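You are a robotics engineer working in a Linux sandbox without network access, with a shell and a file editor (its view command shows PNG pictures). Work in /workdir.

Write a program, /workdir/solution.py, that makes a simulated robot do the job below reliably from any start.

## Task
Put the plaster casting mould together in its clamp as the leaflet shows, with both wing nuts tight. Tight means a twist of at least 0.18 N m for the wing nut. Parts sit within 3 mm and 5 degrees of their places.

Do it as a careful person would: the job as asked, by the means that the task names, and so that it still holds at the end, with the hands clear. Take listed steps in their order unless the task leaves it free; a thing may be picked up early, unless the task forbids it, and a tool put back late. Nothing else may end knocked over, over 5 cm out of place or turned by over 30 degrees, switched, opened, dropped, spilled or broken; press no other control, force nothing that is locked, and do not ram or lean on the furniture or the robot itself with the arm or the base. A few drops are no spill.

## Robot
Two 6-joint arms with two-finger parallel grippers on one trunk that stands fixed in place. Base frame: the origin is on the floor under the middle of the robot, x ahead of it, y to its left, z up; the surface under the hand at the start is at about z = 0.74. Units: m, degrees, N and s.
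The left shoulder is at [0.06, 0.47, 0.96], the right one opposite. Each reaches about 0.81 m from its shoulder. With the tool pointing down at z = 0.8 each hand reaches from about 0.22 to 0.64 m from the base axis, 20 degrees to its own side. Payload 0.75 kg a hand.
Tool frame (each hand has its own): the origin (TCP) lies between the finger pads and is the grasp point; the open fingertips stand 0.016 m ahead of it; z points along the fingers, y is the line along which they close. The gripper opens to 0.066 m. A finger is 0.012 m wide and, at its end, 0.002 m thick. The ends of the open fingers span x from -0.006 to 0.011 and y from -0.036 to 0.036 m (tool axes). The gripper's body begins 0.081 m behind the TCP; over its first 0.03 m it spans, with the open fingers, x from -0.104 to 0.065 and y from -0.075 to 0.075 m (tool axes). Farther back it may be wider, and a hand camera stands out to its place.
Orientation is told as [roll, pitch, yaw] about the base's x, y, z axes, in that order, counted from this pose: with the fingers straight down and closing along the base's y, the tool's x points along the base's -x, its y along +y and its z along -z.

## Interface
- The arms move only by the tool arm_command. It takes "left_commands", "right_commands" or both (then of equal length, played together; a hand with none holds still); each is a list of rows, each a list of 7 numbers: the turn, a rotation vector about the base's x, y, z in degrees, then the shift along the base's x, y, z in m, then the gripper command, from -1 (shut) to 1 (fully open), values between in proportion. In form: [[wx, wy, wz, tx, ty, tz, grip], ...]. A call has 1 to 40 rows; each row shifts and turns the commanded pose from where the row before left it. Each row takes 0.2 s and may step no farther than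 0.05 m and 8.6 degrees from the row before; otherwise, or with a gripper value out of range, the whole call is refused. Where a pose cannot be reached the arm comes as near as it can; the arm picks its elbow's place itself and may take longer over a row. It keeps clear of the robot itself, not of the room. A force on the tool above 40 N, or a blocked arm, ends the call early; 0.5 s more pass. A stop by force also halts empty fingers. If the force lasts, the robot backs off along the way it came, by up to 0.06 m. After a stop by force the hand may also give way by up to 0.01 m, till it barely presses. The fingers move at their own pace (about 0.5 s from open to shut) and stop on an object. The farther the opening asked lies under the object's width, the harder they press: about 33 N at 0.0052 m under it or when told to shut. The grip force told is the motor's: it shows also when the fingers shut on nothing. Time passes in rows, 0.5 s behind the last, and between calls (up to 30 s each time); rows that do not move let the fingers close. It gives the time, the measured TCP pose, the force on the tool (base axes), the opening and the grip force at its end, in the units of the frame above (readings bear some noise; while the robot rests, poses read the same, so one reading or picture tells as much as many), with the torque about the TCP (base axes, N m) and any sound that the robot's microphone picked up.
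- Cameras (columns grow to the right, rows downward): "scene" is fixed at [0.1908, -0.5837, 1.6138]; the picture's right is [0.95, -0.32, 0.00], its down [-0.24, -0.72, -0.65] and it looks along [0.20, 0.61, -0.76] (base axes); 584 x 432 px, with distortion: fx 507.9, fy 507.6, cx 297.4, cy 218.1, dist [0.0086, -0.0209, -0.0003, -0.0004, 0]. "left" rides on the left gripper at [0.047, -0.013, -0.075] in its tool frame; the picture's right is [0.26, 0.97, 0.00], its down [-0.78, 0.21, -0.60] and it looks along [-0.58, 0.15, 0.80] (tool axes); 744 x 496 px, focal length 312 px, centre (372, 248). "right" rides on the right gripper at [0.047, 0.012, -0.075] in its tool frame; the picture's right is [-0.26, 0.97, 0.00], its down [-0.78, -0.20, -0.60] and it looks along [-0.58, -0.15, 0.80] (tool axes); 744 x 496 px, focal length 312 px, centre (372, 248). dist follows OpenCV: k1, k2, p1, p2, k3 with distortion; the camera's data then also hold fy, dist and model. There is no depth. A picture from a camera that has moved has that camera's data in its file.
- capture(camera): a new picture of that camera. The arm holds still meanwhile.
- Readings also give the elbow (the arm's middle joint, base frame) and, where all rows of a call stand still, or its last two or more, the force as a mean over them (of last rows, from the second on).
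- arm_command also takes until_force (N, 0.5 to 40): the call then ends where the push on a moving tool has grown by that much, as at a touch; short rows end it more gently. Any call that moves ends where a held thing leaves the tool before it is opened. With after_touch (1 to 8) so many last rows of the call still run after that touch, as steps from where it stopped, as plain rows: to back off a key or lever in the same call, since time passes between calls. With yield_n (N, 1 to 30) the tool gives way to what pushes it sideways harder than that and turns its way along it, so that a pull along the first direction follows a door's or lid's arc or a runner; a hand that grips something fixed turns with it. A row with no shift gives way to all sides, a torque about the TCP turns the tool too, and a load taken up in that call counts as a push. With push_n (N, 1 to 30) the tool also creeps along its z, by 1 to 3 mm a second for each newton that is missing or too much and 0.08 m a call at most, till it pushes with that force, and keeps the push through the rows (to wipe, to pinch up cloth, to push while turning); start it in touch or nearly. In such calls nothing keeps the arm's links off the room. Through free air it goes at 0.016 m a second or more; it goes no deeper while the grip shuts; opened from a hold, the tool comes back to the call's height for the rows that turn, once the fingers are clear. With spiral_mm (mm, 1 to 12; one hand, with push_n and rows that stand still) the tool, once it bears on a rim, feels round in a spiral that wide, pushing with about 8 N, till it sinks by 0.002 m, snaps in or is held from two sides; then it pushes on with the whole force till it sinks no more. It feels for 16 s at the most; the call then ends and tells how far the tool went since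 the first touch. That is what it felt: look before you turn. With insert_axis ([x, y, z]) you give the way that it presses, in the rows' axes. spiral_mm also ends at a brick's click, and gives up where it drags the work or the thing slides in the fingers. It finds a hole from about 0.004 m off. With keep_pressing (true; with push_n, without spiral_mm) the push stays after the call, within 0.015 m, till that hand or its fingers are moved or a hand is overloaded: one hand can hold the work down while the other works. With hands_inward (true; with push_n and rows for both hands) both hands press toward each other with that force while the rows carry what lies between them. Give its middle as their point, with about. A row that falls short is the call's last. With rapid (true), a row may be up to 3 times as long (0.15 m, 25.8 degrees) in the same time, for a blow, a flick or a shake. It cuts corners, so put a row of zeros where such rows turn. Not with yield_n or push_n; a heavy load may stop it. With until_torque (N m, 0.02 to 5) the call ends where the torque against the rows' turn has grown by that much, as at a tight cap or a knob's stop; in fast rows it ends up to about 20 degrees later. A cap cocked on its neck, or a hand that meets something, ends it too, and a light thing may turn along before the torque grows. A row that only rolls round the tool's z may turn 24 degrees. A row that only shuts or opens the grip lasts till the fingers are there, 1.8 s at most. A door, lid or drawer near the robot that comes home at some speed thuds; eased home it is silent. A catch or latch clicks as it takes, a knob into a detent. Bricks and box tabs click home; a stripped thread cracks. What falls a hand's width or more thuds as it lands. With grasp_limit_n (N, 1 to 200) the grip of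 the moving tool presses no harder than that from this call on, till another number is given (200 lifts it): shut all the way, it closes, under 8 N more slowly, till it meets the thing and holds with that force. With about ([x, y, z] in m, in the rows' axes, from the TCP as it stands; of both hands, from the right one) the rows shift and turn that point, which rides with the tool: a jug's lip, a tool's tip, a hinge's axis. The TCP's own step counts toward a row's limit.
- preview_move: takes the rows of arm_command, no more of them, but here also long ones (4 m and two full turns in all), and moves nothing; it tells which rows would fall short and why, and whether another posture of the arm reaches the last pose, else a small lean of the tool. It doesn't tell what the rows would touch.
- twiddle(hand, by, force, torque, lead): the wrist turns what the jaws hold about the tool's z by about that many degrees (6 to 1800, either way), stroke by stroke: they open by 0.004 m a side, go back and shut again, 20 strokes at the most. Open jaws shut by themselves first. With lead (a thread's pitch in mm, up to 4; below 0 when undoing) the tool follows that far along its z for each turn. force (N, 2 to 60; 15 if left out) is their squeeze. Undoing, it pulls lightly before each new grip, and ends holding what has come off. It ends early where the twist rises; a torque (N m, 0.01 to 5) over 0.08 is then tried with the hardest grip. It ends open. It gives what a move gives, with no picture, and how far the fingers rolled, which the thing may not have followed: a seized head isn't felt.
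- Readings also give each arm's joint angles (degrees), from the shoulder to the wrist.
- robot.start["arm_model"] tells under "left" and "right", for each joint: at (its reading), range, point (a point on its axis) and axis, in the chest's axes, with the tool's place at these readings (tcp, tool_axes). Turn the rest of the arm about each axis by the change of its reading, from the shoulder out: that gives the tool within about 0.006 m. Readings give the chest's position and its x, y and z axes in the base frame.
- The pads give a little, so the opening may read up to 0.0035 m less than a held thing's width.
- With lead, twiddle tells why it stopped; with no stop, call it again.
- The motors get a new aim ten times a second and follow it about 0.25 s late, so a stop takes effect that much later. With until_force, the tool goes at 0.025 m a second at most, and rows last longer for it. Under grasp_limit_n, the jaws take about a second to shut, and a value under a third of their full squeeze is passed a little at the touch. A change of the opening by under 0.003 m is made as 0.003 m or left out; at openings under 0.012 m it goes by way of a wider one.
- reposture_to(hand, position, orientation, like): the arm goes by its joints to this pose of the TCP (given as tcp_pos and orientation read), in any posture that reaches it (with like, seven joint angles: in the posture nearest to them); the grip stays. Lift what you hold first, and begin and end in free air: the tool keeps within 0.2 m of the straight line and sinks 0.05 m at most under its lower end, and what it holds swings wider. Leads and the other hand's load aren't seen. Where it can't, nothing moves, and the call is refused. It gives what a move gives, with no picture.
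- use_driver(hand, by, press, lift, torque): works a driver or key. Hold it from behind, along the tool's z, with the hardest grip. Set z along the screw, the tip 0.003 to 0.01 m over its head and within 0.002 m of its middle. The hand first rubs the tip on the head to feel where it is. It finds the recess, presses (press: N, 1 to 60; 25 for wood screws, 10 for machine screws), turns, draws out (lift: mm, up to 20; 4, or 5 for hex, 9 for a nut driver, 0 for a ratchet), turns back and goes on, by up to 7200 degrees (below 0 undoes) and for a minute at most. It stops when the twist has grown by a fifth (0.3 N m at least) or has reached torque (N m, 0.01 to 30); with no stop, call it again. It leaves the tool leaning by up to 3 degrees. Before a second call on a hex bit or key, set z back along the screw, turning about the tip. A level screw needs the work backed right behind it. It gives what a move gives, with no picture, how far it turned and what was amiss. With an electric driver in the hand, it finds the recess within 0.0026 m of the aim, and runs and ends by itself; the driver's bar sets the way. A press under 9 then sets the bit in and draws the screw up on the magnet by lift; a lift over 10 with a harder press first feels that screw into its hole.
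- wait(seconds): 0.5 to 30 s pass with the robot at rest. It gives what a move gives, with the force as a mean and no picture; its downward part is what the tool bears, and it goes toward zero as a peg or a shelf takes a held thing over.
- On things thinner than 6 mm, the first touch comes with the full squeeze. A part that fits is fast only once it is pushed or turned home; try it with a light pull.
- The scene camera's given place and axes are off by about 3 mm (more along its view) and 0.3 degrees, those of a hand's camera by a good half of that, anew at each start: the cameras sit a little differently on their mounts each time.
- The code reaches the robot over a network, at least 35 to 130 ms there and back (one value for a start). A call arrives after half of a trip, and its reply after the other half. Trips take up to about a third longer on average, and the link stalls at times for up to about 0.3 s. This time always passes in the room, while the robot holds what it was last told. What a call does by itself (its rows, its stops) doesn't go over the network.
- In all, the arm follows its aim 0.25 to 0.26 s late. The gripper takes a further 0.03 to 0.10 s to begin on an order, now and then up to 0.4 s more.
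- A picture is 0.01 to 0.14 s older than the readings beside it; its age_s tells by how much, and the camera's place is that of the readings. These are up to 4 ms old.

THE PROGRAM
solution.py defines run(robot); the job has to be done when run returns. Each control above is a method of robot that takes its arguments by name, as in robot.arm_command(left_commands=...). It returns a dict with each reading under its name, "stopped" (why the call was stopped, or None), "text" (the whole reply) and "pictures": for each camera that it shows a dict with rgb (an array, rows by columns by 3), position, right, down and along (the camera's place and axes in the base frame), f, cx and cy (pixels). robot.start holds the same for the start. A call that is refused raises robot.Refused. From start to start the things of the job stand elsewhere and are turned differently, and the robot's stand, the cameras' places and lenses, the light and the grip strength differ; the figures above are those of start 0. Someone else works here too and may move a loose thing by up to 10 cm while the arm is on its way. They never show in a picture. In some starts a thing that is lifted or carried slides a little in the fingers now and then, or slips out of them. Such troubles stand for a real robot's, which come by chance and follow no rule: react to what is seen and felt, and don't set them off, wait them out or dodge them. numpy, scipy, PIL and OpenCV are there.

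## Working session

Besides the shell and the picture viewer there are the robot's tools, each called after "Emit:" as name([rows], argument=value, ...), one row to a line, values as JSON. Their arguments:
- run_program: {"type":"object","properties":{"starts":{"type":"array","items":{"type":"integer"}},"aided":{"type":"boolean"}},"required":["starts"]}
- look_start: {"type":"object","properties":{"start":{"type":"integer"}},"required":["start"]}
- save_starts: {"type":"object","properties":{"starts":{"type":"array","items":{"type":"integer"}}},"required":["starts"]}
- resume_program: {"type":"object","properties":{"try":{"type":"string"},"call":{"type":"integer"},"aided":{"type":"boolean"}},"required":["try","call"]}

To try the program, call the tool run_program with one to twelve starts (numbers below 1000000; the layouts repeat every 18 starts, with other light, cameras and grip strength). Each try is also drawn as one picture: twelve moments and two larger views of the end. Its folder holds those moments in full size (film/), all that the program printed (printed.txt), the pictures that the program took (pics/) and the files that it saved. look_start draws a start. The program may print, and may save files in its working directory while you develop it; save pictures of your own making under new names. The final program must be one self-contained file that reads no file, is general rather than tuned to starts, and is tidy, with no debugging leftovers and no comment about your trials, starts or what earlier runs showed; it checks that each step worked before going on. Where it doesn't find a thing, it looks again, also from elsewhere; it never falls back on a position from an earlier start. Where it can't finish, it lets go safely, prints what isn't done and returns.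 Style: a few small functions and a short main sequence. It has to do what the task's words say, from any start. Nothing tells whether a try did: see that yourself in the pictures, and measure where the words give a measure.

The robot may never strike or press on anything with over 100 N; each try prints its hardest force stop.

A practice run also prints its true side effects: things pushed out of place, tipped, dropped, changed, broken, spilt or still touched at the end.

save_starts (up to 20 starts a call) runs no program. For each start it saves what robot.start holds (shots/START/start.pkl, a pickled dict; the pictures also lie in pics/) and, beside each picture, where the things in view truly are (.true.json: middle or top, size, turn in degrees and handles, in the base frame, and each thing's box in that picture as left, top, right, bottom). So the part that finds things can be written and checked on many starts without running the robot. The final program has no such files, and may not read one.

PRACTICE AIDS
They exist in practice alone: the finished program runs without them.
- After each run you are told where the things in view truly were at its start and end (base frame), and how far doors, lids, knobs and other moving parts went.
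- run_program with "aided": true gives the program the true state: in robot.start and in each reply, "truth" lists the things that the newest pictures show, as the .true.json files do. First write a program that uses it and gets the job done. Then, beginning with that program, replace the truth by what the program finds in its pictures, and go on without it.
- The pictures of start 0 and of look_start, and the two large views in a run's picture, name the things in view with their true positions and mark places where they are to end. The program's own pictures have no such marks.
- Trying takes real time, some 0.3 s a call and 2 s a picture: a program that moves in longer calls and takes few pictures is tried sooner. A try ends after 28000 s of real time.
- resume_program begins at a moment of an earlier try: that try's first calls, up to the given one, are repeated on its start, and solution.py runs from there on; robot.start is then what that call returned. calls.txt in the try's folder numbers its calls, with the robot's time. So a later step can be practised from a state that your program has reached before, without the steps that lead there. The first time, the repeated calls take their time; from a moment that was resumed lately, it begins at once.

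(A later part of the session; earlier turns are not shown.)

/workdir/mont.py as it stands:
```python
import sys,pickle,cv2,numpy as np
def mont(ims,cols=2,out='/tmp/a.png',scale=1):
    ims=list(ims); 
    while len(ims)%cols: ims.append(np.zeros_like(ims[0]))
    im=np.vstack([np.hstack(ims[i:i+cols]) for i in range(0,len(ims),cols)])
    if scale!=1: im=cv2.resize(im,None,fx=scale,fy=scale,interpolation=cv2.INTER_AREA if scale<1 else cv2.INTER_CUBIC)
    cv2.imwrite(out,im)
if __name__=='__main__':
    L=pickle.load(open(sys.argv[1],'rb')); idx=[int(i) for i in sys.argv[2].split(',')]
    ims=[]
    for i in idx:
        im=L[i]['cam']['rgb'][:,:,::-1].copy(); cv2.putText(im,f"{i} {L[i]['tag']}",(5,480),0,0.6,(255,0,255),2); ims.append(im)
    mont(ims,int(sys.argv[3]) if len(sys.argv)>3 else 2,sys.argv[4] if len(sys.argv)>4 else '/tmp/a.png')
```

```bash
cd /workdir; awk '/SPANNER/{c++} c>=4' runs/076_start325/printed.txt | cut -c1-210 | grep -v "^ *$" | head -170
```

```text
[808 1666s] SPANNER left wing nut left tilt 13 gap -0.02 count 2141
[812 1672s]   settle 3 calls miss [-0.3 -0.2  1.4] max 0.6 q [ 31.  54.  37.   2.  78. 112.]
[815 1679s] roll -75 T 0.25 w 22.8 lag [-1.6 -0.8 -0.8 -1.1 -1.7 -1.1] at [-17.3 -13.3   0. ]
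[816 1680s] roll -70 T 0.32 w 22.8 lag [-1.6 -0.8 -0.8 -1.2 -1.8 -0.7] at [-17.9 -13.7  -0.1]
[817 1681s] roll -67 T 0.47 w 23.3 lag [-1.7 -0.8 -0.9 -1.2 -1.7 -1.6] at [-18.3 -14.2  -0.1]
[818 1682s] roll -63 T 0.58 w 23.8 lag [-1.7 -0.7 -1.  -1.4 -1.7 -1.4] at [-19.2 -14.9   0.1]
[820 1683s] look 219 left le82 ba82 nu82 jump [ 0.6 -2.1  1.7 -0.1 -0.  -0.1] 0.4s
[820 1683s] REL met -74 gap 0.26 yaw 147 turned 23 count 2164 [(124, -91.0, 0), (140, -92.0, 0), (140, 57.0, 0)]
[825 1696s] look 220 right le82 co82 ba56 nu87 jump [-0.7 -0.2  1.1 -0.1  0.  -0.2] 0.6s
[825 1696s] SPANNER right wing nut right tilt 28 gap -0.07 count 2385
[830 1701s]   settle 4 calls miss [-0.7 -0.6 -3.9] max 1.6 q [ 39.  55.  36.   2.  61. -50.]
[833 1705s] roll -14 T 0.17 w 20.6 lag [-0.4 -0.3  0.4  0.1 -0.6  0.4] at [ 0.  -1.2  5.2]
[834 1706s] roll -10 T 0.11 w 20.4 lag [-0.3 -0.3  0.5 -0.  -0.6  0.3] at [ 0.  -1.   4.7]
[835 1707s] roll -6 T 0.19 w 20.6 lag [-0.3 -0.3  0.3 -0.1 -0.4  0.7] at [ 0.2 -1.   4.6]
[836 1708s] roll -2 T 0.19 w 20.9 lag [-0.3 -0.2  0.1 -0.1 -0.2  0.3] at [ 0.2 -1.1  4.2]
[837 1709s] roll 2 T 0.19 w 20.9 lag [-0.3 -0.2  0.1 -0.1 -0.2  0.6] at [ 0.  -1.1  4. ]
[838 1709s] roll 5 T 0.23 w 21.1 lag [-0.3 -0.3  0.2 -0.  -0.2  0.9] at [ 0.5 -0.9  4.3]
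[839 1711s] roll 10 T 0.26 w 21.4 lag [-0.3 -0.1 -0.1 -0.   0.2  0.6] at [ 1.1 -0.8  4.6]
[840 1712s] roll 14 T 0.24 w 21.4 lag [-0.3 -0.2  0.   0.   0.2  0.5] at [ 1.3 -0.9  4.9]
[841 1712s] roll 17 T 0.26 w 21.4 lag [-0.3 -0.1 -0.1  0.1  0.3  1. ] at [ 1.8 -1.   5.2]
[842 1713s] roll 21 T 0.27 w 21.4 lag [-0.3 -0.1  0.   0.1  0.3  1. ] at [ 2.  -1.   5.5]
[843 1714s] roll 25 T 0.32 w 21.4 lag [-0.3 -0.1 -0.   0.1  0.2  1. ] at [ 1.9 -1.1  5.7]
[844 1715s] roll 29 T 0.28 w 21.1 lag [-0.2 -0.1 -0.1  0.1  0.2  0.9] at [ 1.9 -1.2  5.7]
[845 1716s] roll 33 T 0.39 w 21.1 lag [-0.3 -0.1 -0.   0.1  0.2  1.3] at [ 1.7 -1.2  6. ]
[846 1717s] roll 37 T 0.33 w 20.9 lag [-0.2 -0.3  0.6 -0.  -0.5  0.9] at [ 1.4 -1.3  6.2]
[848 1719s] look 221 right cl80 le82 fo40 co70 ba69 nu56 nu89 jump [ 0.1  0.2  0.7 -0.2 -0.   0. ] 0.6s
[848 1719s] REL met -14 gap -0.35 yaw 146 turned 32 count 2417 [(124, -91.0, 0), (140, -124.0, 0), (140, 57.0, 0)]
[853 1732s] look 222 left cl91 le82 fo43 co100 ba72 nu77 jump [-0.5  0.1 -0.3  0.1  0.1 -0.1] 0.6s
[853 1732s] SPANNER left wing nut left tilt 13 gap -0.03 count 2163
[857 1737s]   settle 3 calls miss [ 1.3 -0.7  0.4] max 1.5 q [31. 52. 39.  3. 77. 90.]
[860 1740s] roll -53 T 0.18 w 20.2 lag [ 0.1 -2.  -0.5 -0.1  1.  -0.8] at [4.4 2.7 6.8]
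[861 1741s] roll -49 T 0.10 w 20.2 lag [ 0.2 -1.9 -0.3 -0.1  0.7 -0.6] at [5.  3.7 8.8]
[862 1741s] roll -45 T 0.23 w 19.9 lag [ 0.2 -1.9 -0.3 -0.   0.9 -0.7] at [5.4 3.4 9.2]
[863 1742s] roll -41 T 0.13 w 19.0 lag [ 0.3 -1.8  0.1  0.1  0.2 -0.6] at [ 5.3  5.7 11.1]
[864 1743s] roll -37 T 0.10 w 19.4 lag [ 0.3 -1.8  0.2  0.1  0.  -0.4] at [ 5.4  6.2 11.5]
[865 1744s] roll -33 T 0.19 w 19.7 lag [ 0.3 -1.6 -0.3  0.1  0.5 -0.7] at [ 5.6  6.  11.5]
[866 1745s] roll -29 T 0.22 w 20.6 lag [ 0.3 -1.6 -0.1  0.1  0.3 -0.5] at [ 5.1  6.  12. ]
[867 1746s] roll -26 T 0.63 w 20.4 lag [ 0.3 -1.5 -0.3 -0.   0.3 -1.4] at [ 4.6  5.6 12.4]
[869 1747s] look 223 left cl90 le82 fo38 ba61 nu33 jump [-0.  -0.3 -0.1  0.1  0.2 -0. ] 0.5s
[869 1747s] REL met -52 gap 0.03 yaw 148 turned -1 count 2163 [(124, -91.0, 0), (140, -124.0, 0), (140, 58.0, 0)]
[870 1750s] STOPPED stopped in row 3 (left hand): the force on the tool passed its limit at 40 N (the readings are from after the stop); the commanded pose is now the measured one
[872 1752s] STOPPED stopped in row 5 (left hand): the force on the tool passed its limit at 58 N (the readings are from after the stop); the commanded pose is now the measured one
Trying again, since the arm was stopped on its way.
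[874 1755s] STOPPED stopped in row 9 (left hand): the arm was blocked (hand on something outside); the commanded pose is now the measured one
[877 1759s] look 224 left le82 co99 ba69 nu97 nu86 jump [ 0.4  0.3  1.  -0.1 -0.1 -0. ] 0.5s
[877 1759s] TEXT confirm nut 5 calls -> right wing nut
[881 1764s] look 225 left cl85 le82 fo67 co100 ba78 nu78 jump [-0.3 -0.3 -1.5  0.2 -0.  -0.1] 0.6s
[881 1764s] SPANNER left wing nut left tilt 13 gap 0.11 count 2163
[881 1764s] MARK down
[886 1776s] look 226 right le82 co81 ba55 nu88 jump [-0.4 -0.1  0.7 -0.  -0.   0. ] 0.6s
[886 1776s] SPANNER right wing nut right tilt 28 gap -0.13 count 2417
[886 1776s] MARK down
[891 1789s] look 227 left cl92 le82 fo41 co99 ba73 nu78 jump [-0.2 -0.   0.2  0.1 -0.  -0.1] 0.6s
[891 1789s] SPANNER left wing nut left tilt 13 gap 0.04 count 2163
[891 1789s] MARK down
[893 1791s] look 228 left cl96 le82 fo44 co99 ba73 nu77 jump [-0.   0.2 -0.2  0.1  0.   0. ] 0.7s
[893 1791s] SPANNER left wing nut left tilt 13 gap 0.09 count 2163
[895 1794s]   settle 1 calls miss [ 0.4  0.2 -0.3] max 0.4 q [31. 53. 38.  3. 77. 90.]
[898 1797s] roll -53 T 0.20 w 20.9 lag [-0.2 -1.8 -0.6  0.   0.8 -0.7] at [ 2.5 -0.1  5.9]
[899 1798s] roll -49 T 0.22 w 21.1 lag [-0.2 -1.9 -0.4  0.2  0.7 -0.8] at [3.5 0.  6.6]
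[900 1799s] roll -45 T 0.25 w 21.1 lag [-0.2 -1.9 -0.4  0.2  0.9 -0.9] at [ 4.2 -0.3  7. ]
[901 1800s] roll -41 T 0.53 w 21.6 lag [-0.2 -1.8 -0.4  0.   0.9 -1.4] at [ 3.9 -0.2  7.8]
[902 1801s] roll -37 T 0.57 w 22.1 lag [-0.1 -1.7 -0.6 -0.3  1.1 -1.3] at [ 4.3 -0.2  7.9]
[904 1802s] look 229 left cl78 le82 co86 ba76 nu91 jump [ 0.5 -0.5  1.2 -0.1 -0.1 -0.1] 0.6s
[904 1802s] REL met -52 gap -0.12 yaw 141 turned 7 count 2170 [(124, -91.0, 0), (140, -124.0, 0), (140, 51.0, 0)]
[909 1815s] look 230 right le82 co81 ba52 nu87 jump [-0.8 -0.   0.6 -0.1  0.   0. ] 0.6s
[909 1815s] SPANNER right wing nut right tilt 28 gap -0.16 count 2417
[911 1818s]   settle 1 calls miss [-0.2  0.5 -1.8] max 0.8 q [ 39.  55.  37.   2.  60. -17.]
[914 1821s] roll 19 T 0.09 w 19.0 lag [-0.4 -2.   0.1 -0.  -0.5  0.6] at [-0.6  0.8  9.8]
[915 1822s] roll 23 T 0.07 w 19.0 lag [-0.3 -2.   0.2 -0.  -0.3  0.6] at [ 0.7  0.5 10.2]
[916 1823s] roll 27 T 0.07 w 19.0 lag [-0.2 -2.   0.6  0.  -1.3  0.6] at [ 0.2 -1.7 11.2]
[917 1824s] roll 31 T 0.10 w 19.0 lag [-0.2 -1.9  0.3  0.2 -0.6  0.6] at [ 1.9 -1.3 11.7]
[918 1825s] roll 35 T 0.14 w 19.4 lag [-0.1 -1.7 -0.   0.2 -0.5  0.5] at [ 2.  -2.7 11.1]
[919 1826s] roll 38 T 0.15 w 19.7 lag [ 0.1 -1.6 -0.4 -0.1 -0.2  0.8] at [ 2.3 -3.1 11.1]
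[920 1826s] roll 43 T 0.11 w 19.2 lag [ 0.2 -1.5 -0.3  0.  -0.3  0.5] at [ 3.4 -4.3 12. ]
[921 1827s] roll 47 T 0.03 w 19.0 lag [ 0.3 -1.6 -0.2  0.1 -0.3  0.4] at [ 4.4 -5.1 11.9]
[922 1828s] roll 51 T 0.12 w 19.2 lag [ 0.3 -1.6 -0.1  0.2 -0.3  0.5] at [ 5.1 -5.9 12.1]
[923 1829s] roll 55 T 0.06 w 19.2 lag [ 0.4 -1.7 -0.2  0.2 -0.   0.6] at [ 6.2 -6.2 11.5]
[924 1830s] roll 59 T 0.11 w 19.2 lag [ 0.4 -1.6 -0.6  0.3  0.3  0.5] at [ 6.5 -6.8 10.3]
[925 1831s] roll 63 T 0.13 w 19.4 lag [ 0.5 -1.5 -0.6  0.2  0.2  0.5] at [ 6.7 -7.7 10.5]
[926 1832s] roll 67 T 0.10 w 19.0 lag [ 0.6 -1.6 -0.9  0.4  0.5  0.4] at [ 7.8 -8.9  9.3]
[927 1832s] roll 71 T 0.05 w 19.0 lag [ 0.7 -1.6 -0.6  0.3 -0.2  0.4] at [  7.4 -10.8   8.9]
[929 1834s] look 231 right cl83 le82 co88 ba71 nu46 jump [-0.  -0.3  0.8 -0.3  0.1 -0. ] 0.5s
[929 1834s] REL met 19 gap -0.77 yaw 146 turned 0 count 2417 [(124, -91.0, 0), (140, -124.0, 0), (140, 51.0, 0)]
The mould is together and both wing nuts are tight.
[930 1840s] MARK end
[930 1840s] real 2876 cpu 564
```

```bash
cd /workdir; cat src/p3_arm.py src/p4_cell.py
```

```text
# ---------------------------------------------------------------- the arms

SHOULDER = {"left": np.array([60, 470, 220]), "right": np.array([60, -470, 220])}
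SIGNS = {"left": np.array([-1, 1, 1, -1, 1, -1]), "right": np.ones(6)}
LINKS = [(0, 0, 0), (0, 0, 0), (60, 0, 300), (300, 0, 0), (0, 0, 0), (0, 0, 0)]
JOINT_AXES = "zyyxyx"
UPPER_ARM, FOREARM, HAND, REACH = np.hypot(60, 300), 300, 199.7, 603
LIMITS = np.array([(-120, -80, 20, -165, 12, -165), (120, 68, 165, 165, 120, 165)])
STOPS = np.array([(-175, -104, 18, -174, 5, -174), (175, 69.8, 177, 174, 125.5, 174)])
FRICTION, STIFFNESS = np.array([0.2, 0.6, 0.15, 0, 0, 0]), np.array([26, 85, 67, 11, 27, 3])
WIDEST, TIP = 66, np.array([3.4, 0, 16])
LEVEL = np.array([1, 1, 0.35])


def links(hand, q):
    """The frames of the six joints and of the tool."""
    frames = [shift(*SHOULDER[hand])]
    for link, axis, angle in zip(LINKS, JOINT_AXES, SIGNS[hand] * q - [0, 0, 90, 0, 0, 0]):
        frames.append(frames[-1] @ shift(*link) @ turn(axis, angle))
    return frames[1:] + [frames[-1] @ turn("y", 90) @ shift(z=HAND)]


def wrist(hand, T):
    return T[..., :3, 3] - HAND * T[..., :3, 2] - SHOULDER[hand]


def joints(hand, T):
    """The joint angles for one tool pose or for many."""
    w = wrist(hand, T)
    d = np.minimum(norm(w, axis=-1), UPPER_ARM + FOREARM - 0.5)
    swing, rise = np.arctan2(w[..., 1], w[..., 0]), np.arctan2(w[..., 2], norm(w[..., :2], axis=-1))
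    upper, lower = (np.arccos((a * a + d * d - b * b) / (2 * a * d)) for a, b in ((UPPER_ARM, FOREARM), (FOREARM, UPPER_ARM)))
    shoulder, pitch = np.arctan2(300, 60) - rise - upper, lower - rise
    x = np.stack([np.cos(swing) * np.cos(pitch), np.sin(swing) * np.cos(pitch), -np.sin(pitch)], -1)
    y = np.stack([-np.sin(swing), np.cos(swing), 0 * swing], -1)
    M = np.stack([x, y, np.cross(x, y)], -2) @ T[..., :3, :3]
    angles = [swing, shoulder, pitch + np.pi / 2 - shoulder, np.arctan2(M[..., 1, 2], -M[..., 2, 2]),
              np.arccos(M[..., 0, 2].clip(-1, 1)), np.arctan2(M[..., 0, 1], -M[..., 0, 0])]
    return SIGNS[hand] * np.degrees(np.stack(angles, -1))


def between(A, B, steps):
    """Poses along the straight way from A to B."""
    return [A @ twist(untwist(inv(A) @ B) * (k + 1) / steps) for k in range(steps)]


class Linkage(Frame):
    """Where the joint readings put the tool; its states are the errors of those readings."""

    def __init__(self, belief, hand):
        super().__init__(belief)
        self.hand, self.q = hand, None
        belief.restart(self.i, np.array([1, 1, 2, 2, 2, 2.5]))

    def frames(self):
        return links(self.hand, self.q + self.belief.mean[self.i])

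    def pose(self):
        return self.frames()[-1]

    def sway(self):
        sway = np.zeros((6, STATES))
        columns = [adjoint(T)[:, 3 + "xyz".index(axis)] for T, axis in zip(self.frames(), JOINT_AXES)]
        sway[:, self.i] = np.array(columns).T * SIGNS[self.hand]
        return sway


class Arm:
    """Moves one tool to true poses, making up for friction and for the errors of the readings."""

    def __init__(self, robot, belief, hand):
        self.robot, self.hand, self.load = robot, hand, None
        self.linkage = Linkage(belief, hand)
        self.tool = Frame(belief).put(np.eye(4), FIRM, self.linkage)
        self.fingers = Thing(belief, "fingers").put(np.eye(4), FIRM, self.tool)
        self.read(robot.start)
        self.mount = inv(links(hand, self.linkage.q)[-1]) @ camera_pose(robot.start["pictures"][hand])
        self.camera = Frame(belief).put(self.mount, loose(1.8, 0.2), self.tool)
        self.command, self.heading, self.opening, self.in_step = self.linkage.q, np.zeros(6), WIDEST, False
        self.seen_at = np.zeros(6)

    def read(self, reply):
        T = shift(*(1000 * np.array(reply[self.hand + "_tcp_pos"]) - [0, 0, TABLE_HEIGHT]))
        roll, pitch, yaw = reply[self.hand + "_orientation"]
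        self.linkage.q = joints(self.hand, T @ turn("z", yaw) @ turn("y", pitch) @ turn("x", roll) @ DOWN)
        self.width, self.reply = 1000 * reply[self.hand + "_gripper_width"], reply
        self.fingers.shape = fingers(round(self.width, 1))

    def aim(self, T):
        """The joint readings at which the tool truly is at T."""
        return joints(self.hand, T @ inv(self.tool.local())) - self.linkage.belief.mean[self.linkage.i]

    def true(self, q):
        return links(self.hand, q + self.linkage.belief.mean[self.linkage.i])[-1] @ self.tool.local()

    def reaches(self, T):
        q = self.aim(T)
        return (norm(wrist(self.hand, T), axis=-1) <= REACH + 0.5) & ((q > LIMITS[0]) & (q < LIMITS[1])).all(-1)

    def body(self, T, opening):
        """The hand at T and the forearm behind it, as shapes with their poses."""
        return [(gripper(round(opening), self.hand), T), (FOREARM_SHAPE, links(self.hand, joints(self.hand, T))[2])]

    def viewpoint(self, point, distance, tilt, roll=0, swing=0):
        """The tool pose from which the camera sees a point, clear of the fingers."""
        return (shift(*point) @ turn("z", swing + bearing(point - SHOULDER[self.hand])) @ turn("y", -tilt)
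                @ turn("z", roll) @ DOWN @ shift(*-carry(self.mount, distance * unit(np.array([0, -0.4, 1])))))

    def within_reach(self, T):
        """T, drawn level toward the shoulder as far as needed."""
        w = wrist(self.hand, T)
        excess = max(0, norm(w[:2]) - np.sqrt(max(0, (REACH - 2) ** 2 - w[2] ** 2)))
        return shift(*(-excess * unit(w[:2]))) @ T

    def rows(self, goal, pace):
        """Rows that take the command to the joint angles goal."""
        for count in range(1, 400):
            poses = [links(self.hand, q)[-1] for q in np.linspace(self.command, goal, count + 1)]
            steps = np.array([np.r_[untwist(B @ inv(A))[3:], (B - A)[:3, 3] / 1000] for A, B in zip(poses, poses[1:])])
            roll_only = np.allclose(goal[:5], self.command[:5])
            if (norm(steps[:, :3], axis=1).max() <= pace * (23 if roll_only else 8.4)
                    and norm(steps[:, 3:], axis=1).max() <= pace * 0.048):
                break
        self.command = goal
        return [[*map(float, step), self.opening * 2 / WIDEST - 1] for step in steps]

    def lag(self):
        """The twist from the tool as it is read to the tool as it is commanded."""
        return untwist(inv(links(self.hand, self.linkage.q)[-1]) @ links(self.hand, self.command)[-1])

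    def send(self, rows, **options):
        """Play rows; gives whether the arm got through them."""
        for k in range(0, len(rows), 40):
            self.read(self.robot.arm_command(**{self.hand + "_commands": rows[k:k + 40]}, **options))
            astray = k + 40 >= len(rows) and norm(self.lag() / loose(70, 12)) > 1
            dropped = self.load and self.width < 0.8
            if self.reply["stopped"] or "push_n" in options or astray or dropped:
                self.command, self.heading, self.in_step = self.linkage.q, np.zeros(6), False
                if dropped:
                    thing, self.load = self.load, None
                    thing.lose()
                    raise Trouble(f"the {thing.kind} has slipped out of the hand")
                return False
        return True

    def follow(self, path, pace=0.8):
        """Pass through a list of joint readings; a joint that turns back first takes up its friction."""
        rows, at = [], self.linkage.q
        sag = self.command - at - FRICTION * self.heading
        for q, pace in zip(path, np.broadcast_to(pace, len(path))):
            self.heading = np.where(np.abs(q - at) > 0.08, np.sign(q - at), self.heading)
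            rows += self.rows((q + sag + FRICTION * self.heading).clip(*STOPS), pace)
            at = q
        return self.send(rows)

    def slide(self, *goals):
        """Go straight from pose to pose; a push that the hand exerts is kept."""
        poses = [self.tool.pose(), *goals]
        return self.follow([self.aim(T) for A, B in zip(poses, goals) for T in between(A, B, int(1 + norm((B - A)[:3, 3]) // 8))])

    def miss(self, goal, points):
        """How far points of the tool are from where goal has them; height counts less."""
        return (carry(goal, points) - carry(self.tool.pose(), points)) * LEVEL

    def correct(self, goal, points):
        """One step toward goal; the wrist does the fine part."""
        step = self.aim(goal) - self.linkage.q
        step[:3] *= np.abs(step[:3]) > (0.25, 0.15, 0.4)
        slope = lever(carry(self.tool.pose(), points)) @ self.linkage.sway()[:, self.linkage.i]
        slope = (slope * LEVEL[:, None]).reshape(-1, 6)
        left, own = self.miss(goal, points).ravel() - slope @ step, slope[:, 3:]
        step[3:] += np.linalg.solve(own.T @ own + 0.2 * len(points) * np.eye(3), own.T @ left).clip(-1.5, 1.5)
        self.follow([self.linkage.q + step * [1, 1, 1, 0.75, 0.75, 0.75]])

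    def settle(self, goal, points, tolerance):
        """Go straight to a pose and correct till the points are in place; gives whether they came near."""
        sag = self.lag()
        self.slide(goal)
        for k in range(8):
            miss = norm(self.miss(goal, points), axis=1).max()
            blocked = self.reply["stopped"] or norm((self.lag() - sag) / loose(28, 6)) > 1
            if miss < tolerance * (1 + k / 10) or k == 7 or blocked:
                return miss < 2 * tolerance
            self.correct(goal, points)

    def press(self, T, force):
        """Go to a pose at which the fingertips touch something, and on till the soft joints give this force."""
        slope = lever(carry(T, TIP)) @ self.linkage.sway()[:, self.linkage.i]
        self.follow([self.aim(T) + force @ slope / STIFFNESS], 0.1)

    def grip(self, opening):
        self.opening = float(opening)
        self.send(self.rows(self.command, 1) * 2)

    def synchronise(self, anyway=False):
        """In free air, make the robot's commanded pose known again; it jumps at a stop and creeps over many calls."""
        if anyway or not self.in_step:
            with suppress(self.robot.Refused):
                reply = self.robot.reposture_to(
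                    hand=self.hand, position=self.reply[self.hand + "_tcp_pos"],
                    orientation=self.reply[self.hand + "_orientation"], like=self.reply[self.hand + "_joint angles"])
                self.command, self.heading, self.in_step = self.linkage.q, np.zeros(6), True
                self.read(reply)


# ---------------------------------------------------------------- looking and moving about

KINDS = ["clamp", "leaflet", "foot", "collar", "bar", "side", "side", "side", "side", "nut", "nut"]
PARKED = np.array([65, -20, 105, 0, 95, 0])
PLAY = {"foot": flat(0.7, 0.5), "side": flat(0.4, 0.4), "collar": flat(0.5, 0.4),
        "bar": np.array([0.7, 0.7, 0.2, 0.2, 0.2, 0.4]), "nut": np.array([0.15, 0.15, 0.4, 0.2, 0.2, 6])}
SLIP = np.array([1, 0.4, 1, 1, 1.5, 1.2])
ROOMY, LEVELS = 22, (0, 90, 130, 170, 210, 250, 290, 340)


class Cell:
    """The robot and everything that it knows of its table."""

    def __init__(self, robot):
        self.robot, self.belief = robot, Belief()
        self.things = [Thing(self.belief, kind) for kind in KINDS]
        self.clamp, self.foot, self.parts = self.things[0], self.things[2], self.things[2:]
        self.margin, self.reserved = 5, []
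        self.arms = [Arm(robot, self.belief, hand) for hand in SHOULDER]
        self.scene = Frame(self.belief).put(camera_pose(robot.start["pictures"]["scene"]), loose(3, 0.3))

    def capture(self, arm):
        if arm is None:
            return View(self.robot.capture(camera="scene")["pictures"]["scene"], self.scene, self.things)
        picture = self.robot.capture(camera=arm.hand)["pictures"][arm.hand]
        arm.linkage.q = joints(arm.hand, camera_pose(picture) @ inv(arm.mount))
        if np.abs(arm.linkage.q - arm.seen_at).max() > 0.05:
            arm.tool.put(np.eye(4), loose(0.7, 0.15), arm.linkage)
            arm.linkage.drift(np.full(6, 0.06))
        arm.seen_at = arm.linkage.q
        return View(picture, arm.camera, self.things + [a.fingers for a in self.arms])

    def other(self, arm):
        return self.arms[arm is self.arms[0]]

    def look(self, arm=None, seek=()):
        """Take a picture and bring what is known up to date; search it for lost things of the kinds in seek."""
        view = self.capture(arm)
        if arm and not arm.load:
            measure(view, arm.fingers)
        for thing in sorted(view.known(), key=lambda t: t.parent is not None and not t.seat):
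            if thing.kind in ("leaflet", "fingers") or thing.fell:
                continue
            if thing.seat:
                thing.rattle(PLAY[thing.kind])
            elif thing.parent is None and thing is not self.clamp:
                thing.nudge(1.5, 1.5)
            thing.score = measure(view, thing)
            if thing.score is not None and thing.parent is None and thing is not self.clamp:
                thing.lost = thing.score < (NEEDED[thing.kind] if thing.lost else TRUSTED)
        moved = {t.kind for t in self.things if t.lost and t.score is not None}
        for kind in sorted(moved | set(seek), key=KINDS.index):
            search(view, [t for t in self.things if t.kind == kind and t.lost])
        return view

    def obstacles(self, but=()):
        held = [arm.load for arm in self.arms]
        return self.reserved + [(t.shape, t.pose()) for t in self.things
                                if t.anchor is not None and t not in held and t not in but]

    def room(self, arm, T, obstacles):
        """The least distance of the hand, with what it holds, from the obstacles."""
        moving = arm.body(T, max(arm.width, arm.opening))
        if arm.load:
            moving.append((arm.load.shape, T @ arm.load.local()))
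        return min(clearance(*body, *obstacle) for body in moving for obstacle in obstacles + TABLE_AND_TRUNK)

    def way(self, arm, goal, level):
        """Joint readings that lead up to a level, across and down to goal."""
        legs = []
        for T in (arm.tool.pose(), goal):
            rise = max(0, level - T[2, 3])
            legs.append([arm.aim(T)] + [arm.aim(arm.within_reach(shift(z=z) @ T)).clip(*STOPS)
                                        for z in np.linspace(0, rise, 2 + int(rise // 25))[1:] if rise])
        a, b = legs[0][-1], legs[1][-1]
        count = 2 + int((np.abs(b - a) / [3.5, 3.5, 5, 7, 7, 7]).max())
        return legs[0][1:] + list(np.linspace(a, b, count))[1:] + legs[1][-2::-1]

    def clearest_way(self, arm, goal, obstacles, levels):
        """The lowest way to goal that is clear, or else the clearest."""
        ends, best = [arm.tool.pose(), goal], (-np.inf, None)
        tight = [self.room(arm, T, obstacles) - 2 for T in ends]

        def spare(q):
            T = arm.true(q)
            needed = min(ROOMY, *(room + 0.1 * norm(untwist(inv(E) @ T)) for room, E in zip(tight, ends)))
            return self.room(arm, T, obstacles) - needed

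        for level in levels:
            path = self.way(arm, goal, level)
            least = min(0, *map(spare, path))
            best = max(best, (least - level / 200, path), key=lambda b: b[0])
            if least == 0:
                break
        return best[1]

    def travel(self, arm, goal):
        """Go to a pose, slowly over the last stretch near things. If the arm is stopped, it tries a high way once."""
        other = self.other(arm)
        obstacles = self.obstacles() + other.body(other.tool.pose(), other.opening)
        for levels in (LEVELS, LEVELS[-2:]):
            arm.synchronise(anyway=not arm.load and self.room(arm, arm.tool.pose(), obstacles) > ROOMY + 5)
            path = self.clearest_way(arm, goal, obstacles, levels)
            split = len(path)
            while split and self.room(arm, arm.true(path[split - 1]), obstacles) < ROOMY + 5:
                split -= 1
            if arm.follow(path[:split], 0.65 if arm.load else 0.9) and arm.follow(path[split:], 0.25):
                return
        raise Trouble("the arm was stopped on its way")

    def park(self, but=None):
        for arm in self.arms:
            if arm is not but and np.abs(arm.linkage.q - PARKED).max() > 5:
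                self.travel(arm, arm.true(PARKED))

    def look_at(self, arm, point, distance, roll=0, tilt=0, seek=()):
        """Look at a point from above, or as nearly so as the arm reaches."""
        self.park(but=arm)
        for lean in range(tilt, 70, 5):
            T = arm.viewpoint(point, distance, lean, roll)
            if arm.reaches(T) and self.room(arm, T, self.obstacles()) > 25:
                self.travel(arm, T)
                return self.look(arm, seek)
        return None

    def watch(self, arm, thing, pose, tools):
        """Bring the other hand's camera to where it best sees a thing at a pose while arm works at these tool poses."""
        watcher, points = self.other(arm), carry(pose, thing.shape.points[::7])
        obstacles = self.obstacles(but=[thing]) + [body for T in tools for body in arm.body(T, arm.opening)]
        best, watcher.opening = (np.inf, None), WIDEST
        for distance, tilt, swing in product((230, 270, 320, 380), (25, 40, 55), (-30, -15, 0, 15, 30)):
            T = watcher.viewpoint(carry(pose, thing.shape.centre) * [1, 1, 0.8], distance, tilt, swing=swing)
            cost = distance / 100 + ((tilt - 40) / 25) ** 2 + (swing / 50) ** 2
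            if cost < best[0] and watcher.reaches(T) and self.room(watcher, T, obstacles) > 28:
                eye = (T @ watcher.mount)[:3, 3]
                hidden = cast(obstacles, eye, unit(points - eye))[0] < norm(points - eye, axis=1) - 2
                best = min(best, (cost + 4 * hidden.mean(), T), key=lambda b: b[0])
        if best[1] is not None:
            self.travel(watcher, best[1])

    def nearest_arm(self, point):
        return min(self.arms, key=lambda arm: norm(SHOULDER[arm.hand] - point))

    def find(self, things):
        """Look for lost things with the scene camera, then with the hands: at any leads, and all over the table."""
        def missing():
            return {thing.kind for thing in things if thing.lost}

        def visits(lead):
            return sum(norm(lead.place - place) < 40 for place in visited)

        if not missing():
            return
        leads, visited = [Lead(0.7, t.kind, t.middle()) for t in things if t.lost and t.anchor is not None], []
        leads += [Lead(0.36, None, np.array([x, y, 0])) for y in (-150, -400, 100, 350, 550) for x in (400, 620)]
        self.park()
        view = self.look(seek=missing())
        while missing() and len(visited) < 26:
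            found = [thing.middle() for thing in self.parts if not thing.lost]
            leads = [lead for lead in leads + (view.leads if view else [])
                     if not lead.kind or lead.kind in missing() and all(norm(lead.place - p) > 25 for p in found)]
            lead = max(leads, key=lambda lead: lead.score - 0.2 * visits(lead))
            distance, roll = min(330, 170 + 1.5 * SHAPES[lead.kind or "clamp"].radius), (0, 70, -70)[visits(lead) % 3]
            view = self.look_at(self.nearest_arm(lead.place), lead.place, distance, roll, 10, missing())
            visited.append(lead.place)
            for thing in things:
                thing.fell |= thing.lost and thing.anchor is not None and len(visited) > 1
        for thing in things:
            if thing.lost:
                thing.put(None, FIRM)

    def survey(self):
        """Find the clamp, calibrate both arms on it, and find the parts."""
        self.park()
        self.look(seek=KINDS)
        self.find([self.clamp])
        if self.clamp.lost:
            raise Trouble("the clamp was not found")
        for arm in self.arms:
            good = 0
            for distance, roll, tilt in ((380, 0, 0), (320, 50, 0), (300, -50, 20), (350, 90, 0), (330, -20, 10)):
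                if good < 3 and self.look_at(arm, self.clamp.pose()[:3, 3], distance, roll, tilt, seek=KINDS):
                    good += (self.clamp.score or 0) >= TRUSTED
        self.find(self.parts)
```

```bash
cd /workdir/dev; cat show.py; cat lib.py; python show.py 76.325 219,222,223,224 2; ls ../runs/076_start325/film
```

```text
from lib import *
# show.py run n,n,n [cols] [zoom x0 y0 x1 y1] [raw]
a=sys.argv[1:]; raw='raw' in a; a=[x for x in a if x!='raw']; ims=[]
for n in a[1].split(','):
    r,n=n.split(':') if ':' in n else (a[0],n)
    c,arm,v,d=load(r,int(n)); z=int(a[3]) if len(a)>3 else 1
    im=cv2.resize(np.ascontiguousarray(v.rgb[:,:,::-1]).astype(np.uint8),None,fx=z,fy=z,interpolation=cv2.INTER_CUBIC) if raw else draw(v,z)
    im=cv2.copyMakeBorder(im,0,496*z-im.shape[0],0,744*z-im.shape[1],0)
    if len(a)>4: x0,y0,x1,y1=[int(k)*z for k in a[4:8]]; im=im[y0:y1,x0:x1].copy()
    cv2.putText(im,'%s:%s'%(r,n),(5,im.shape[0]-8),0,0.7,(255,0,255),2); ims.append(im)
mont(ims,int(a[2]) if len(a)>2 else 2)
import sys,os,glob,pickle,json,time
os.environ.setdefault('OMP_NUM_THREADS','1'); os.environ.setdefault('OPENBLAS_NUM_THREADS','1')
for f in sorted(glob.glob('/workdir/src/p*.py')): exec(compile(open(f).read(),f,'exec'))
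np.set_printoptions(linewidth=200,suppress=True,precision=2)
sys.path.insert(0,'/workdir')
from mont import mont
def draw(view,z=1,things=None):
    im=cv2.resize(np.ascontiguousarray(view.rgb[:,:,::-1]).astype(np.uint8),None,fx=z,fy=z,interpolation=cv2.INTER_CUBIC)
    for t in things or view.known():
        o=Outline(view,t,2000); off,sure=o.match(1.5)
        for p,a,b in zip(o.pixels,off,sure): cv2.circle(im,tuple(((p+.5)*z-.5).round().astype(int)),1 if z>1 else 0,(255,0,0) if abs(a)<1.5 and b>.15 else (0,0,255),-1)
    return im
def truths(s):
    out={}
    for f in sorted(glob.glob(f'/workdir/shots/{s}/pics/*.true.json')):
        for x in json.load(open(f))['things']: out[(x['name'],tuple(x['centre']))]=x
    return [(x['name'].split()[-1],x['centre'][0]*1000,x['centre'][1]*1000,x['yaw']) for x in out.values()]
exec(compile(open('/workdir/dev/tail.py').read(),'tail.py','exec'))
if not os.environ.get("LOUD"): say=lambda *a:0
def rundir(r):
    r=str(r).split('.'); return glob.glob('/workdir/runs/%03d_start%s'%(int(r[0]),r[1] if len(r)>1 else '*'))[0]
class Replay:
    Refused=KeyError
    def __init__(s): s.start=pickle.load(open('/workdir/shots/0/start.pkl','rb')); s.pic=None
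    def capture(s,camera): return {'pictures':{camera:s.pic}}
def load(r,n,when='after'):
    d=pickle.load(open(rundir(r)+'/look_%03d.pkl'%n,'rb')); R=Replay(); R.pic=d['pic']; c=Cell(R); restore(c,d[when])
    arm={a.hand:a for a in c.arms}.get(d['hand'])
    v=View(d['pic'],arm.camera if arm else c.scene,c.things+([a.fingers for a in c.arms] if arm else []))
    return c,arm,v,d
00_0s.png
01_44s.png
02_82s.png
03_133s.png
04_276s.png
05_441s.png
06_616s.png
07_852s.png
08_1169s.png
09_1366s.png
10_1595s.png
11_1840s.png
```

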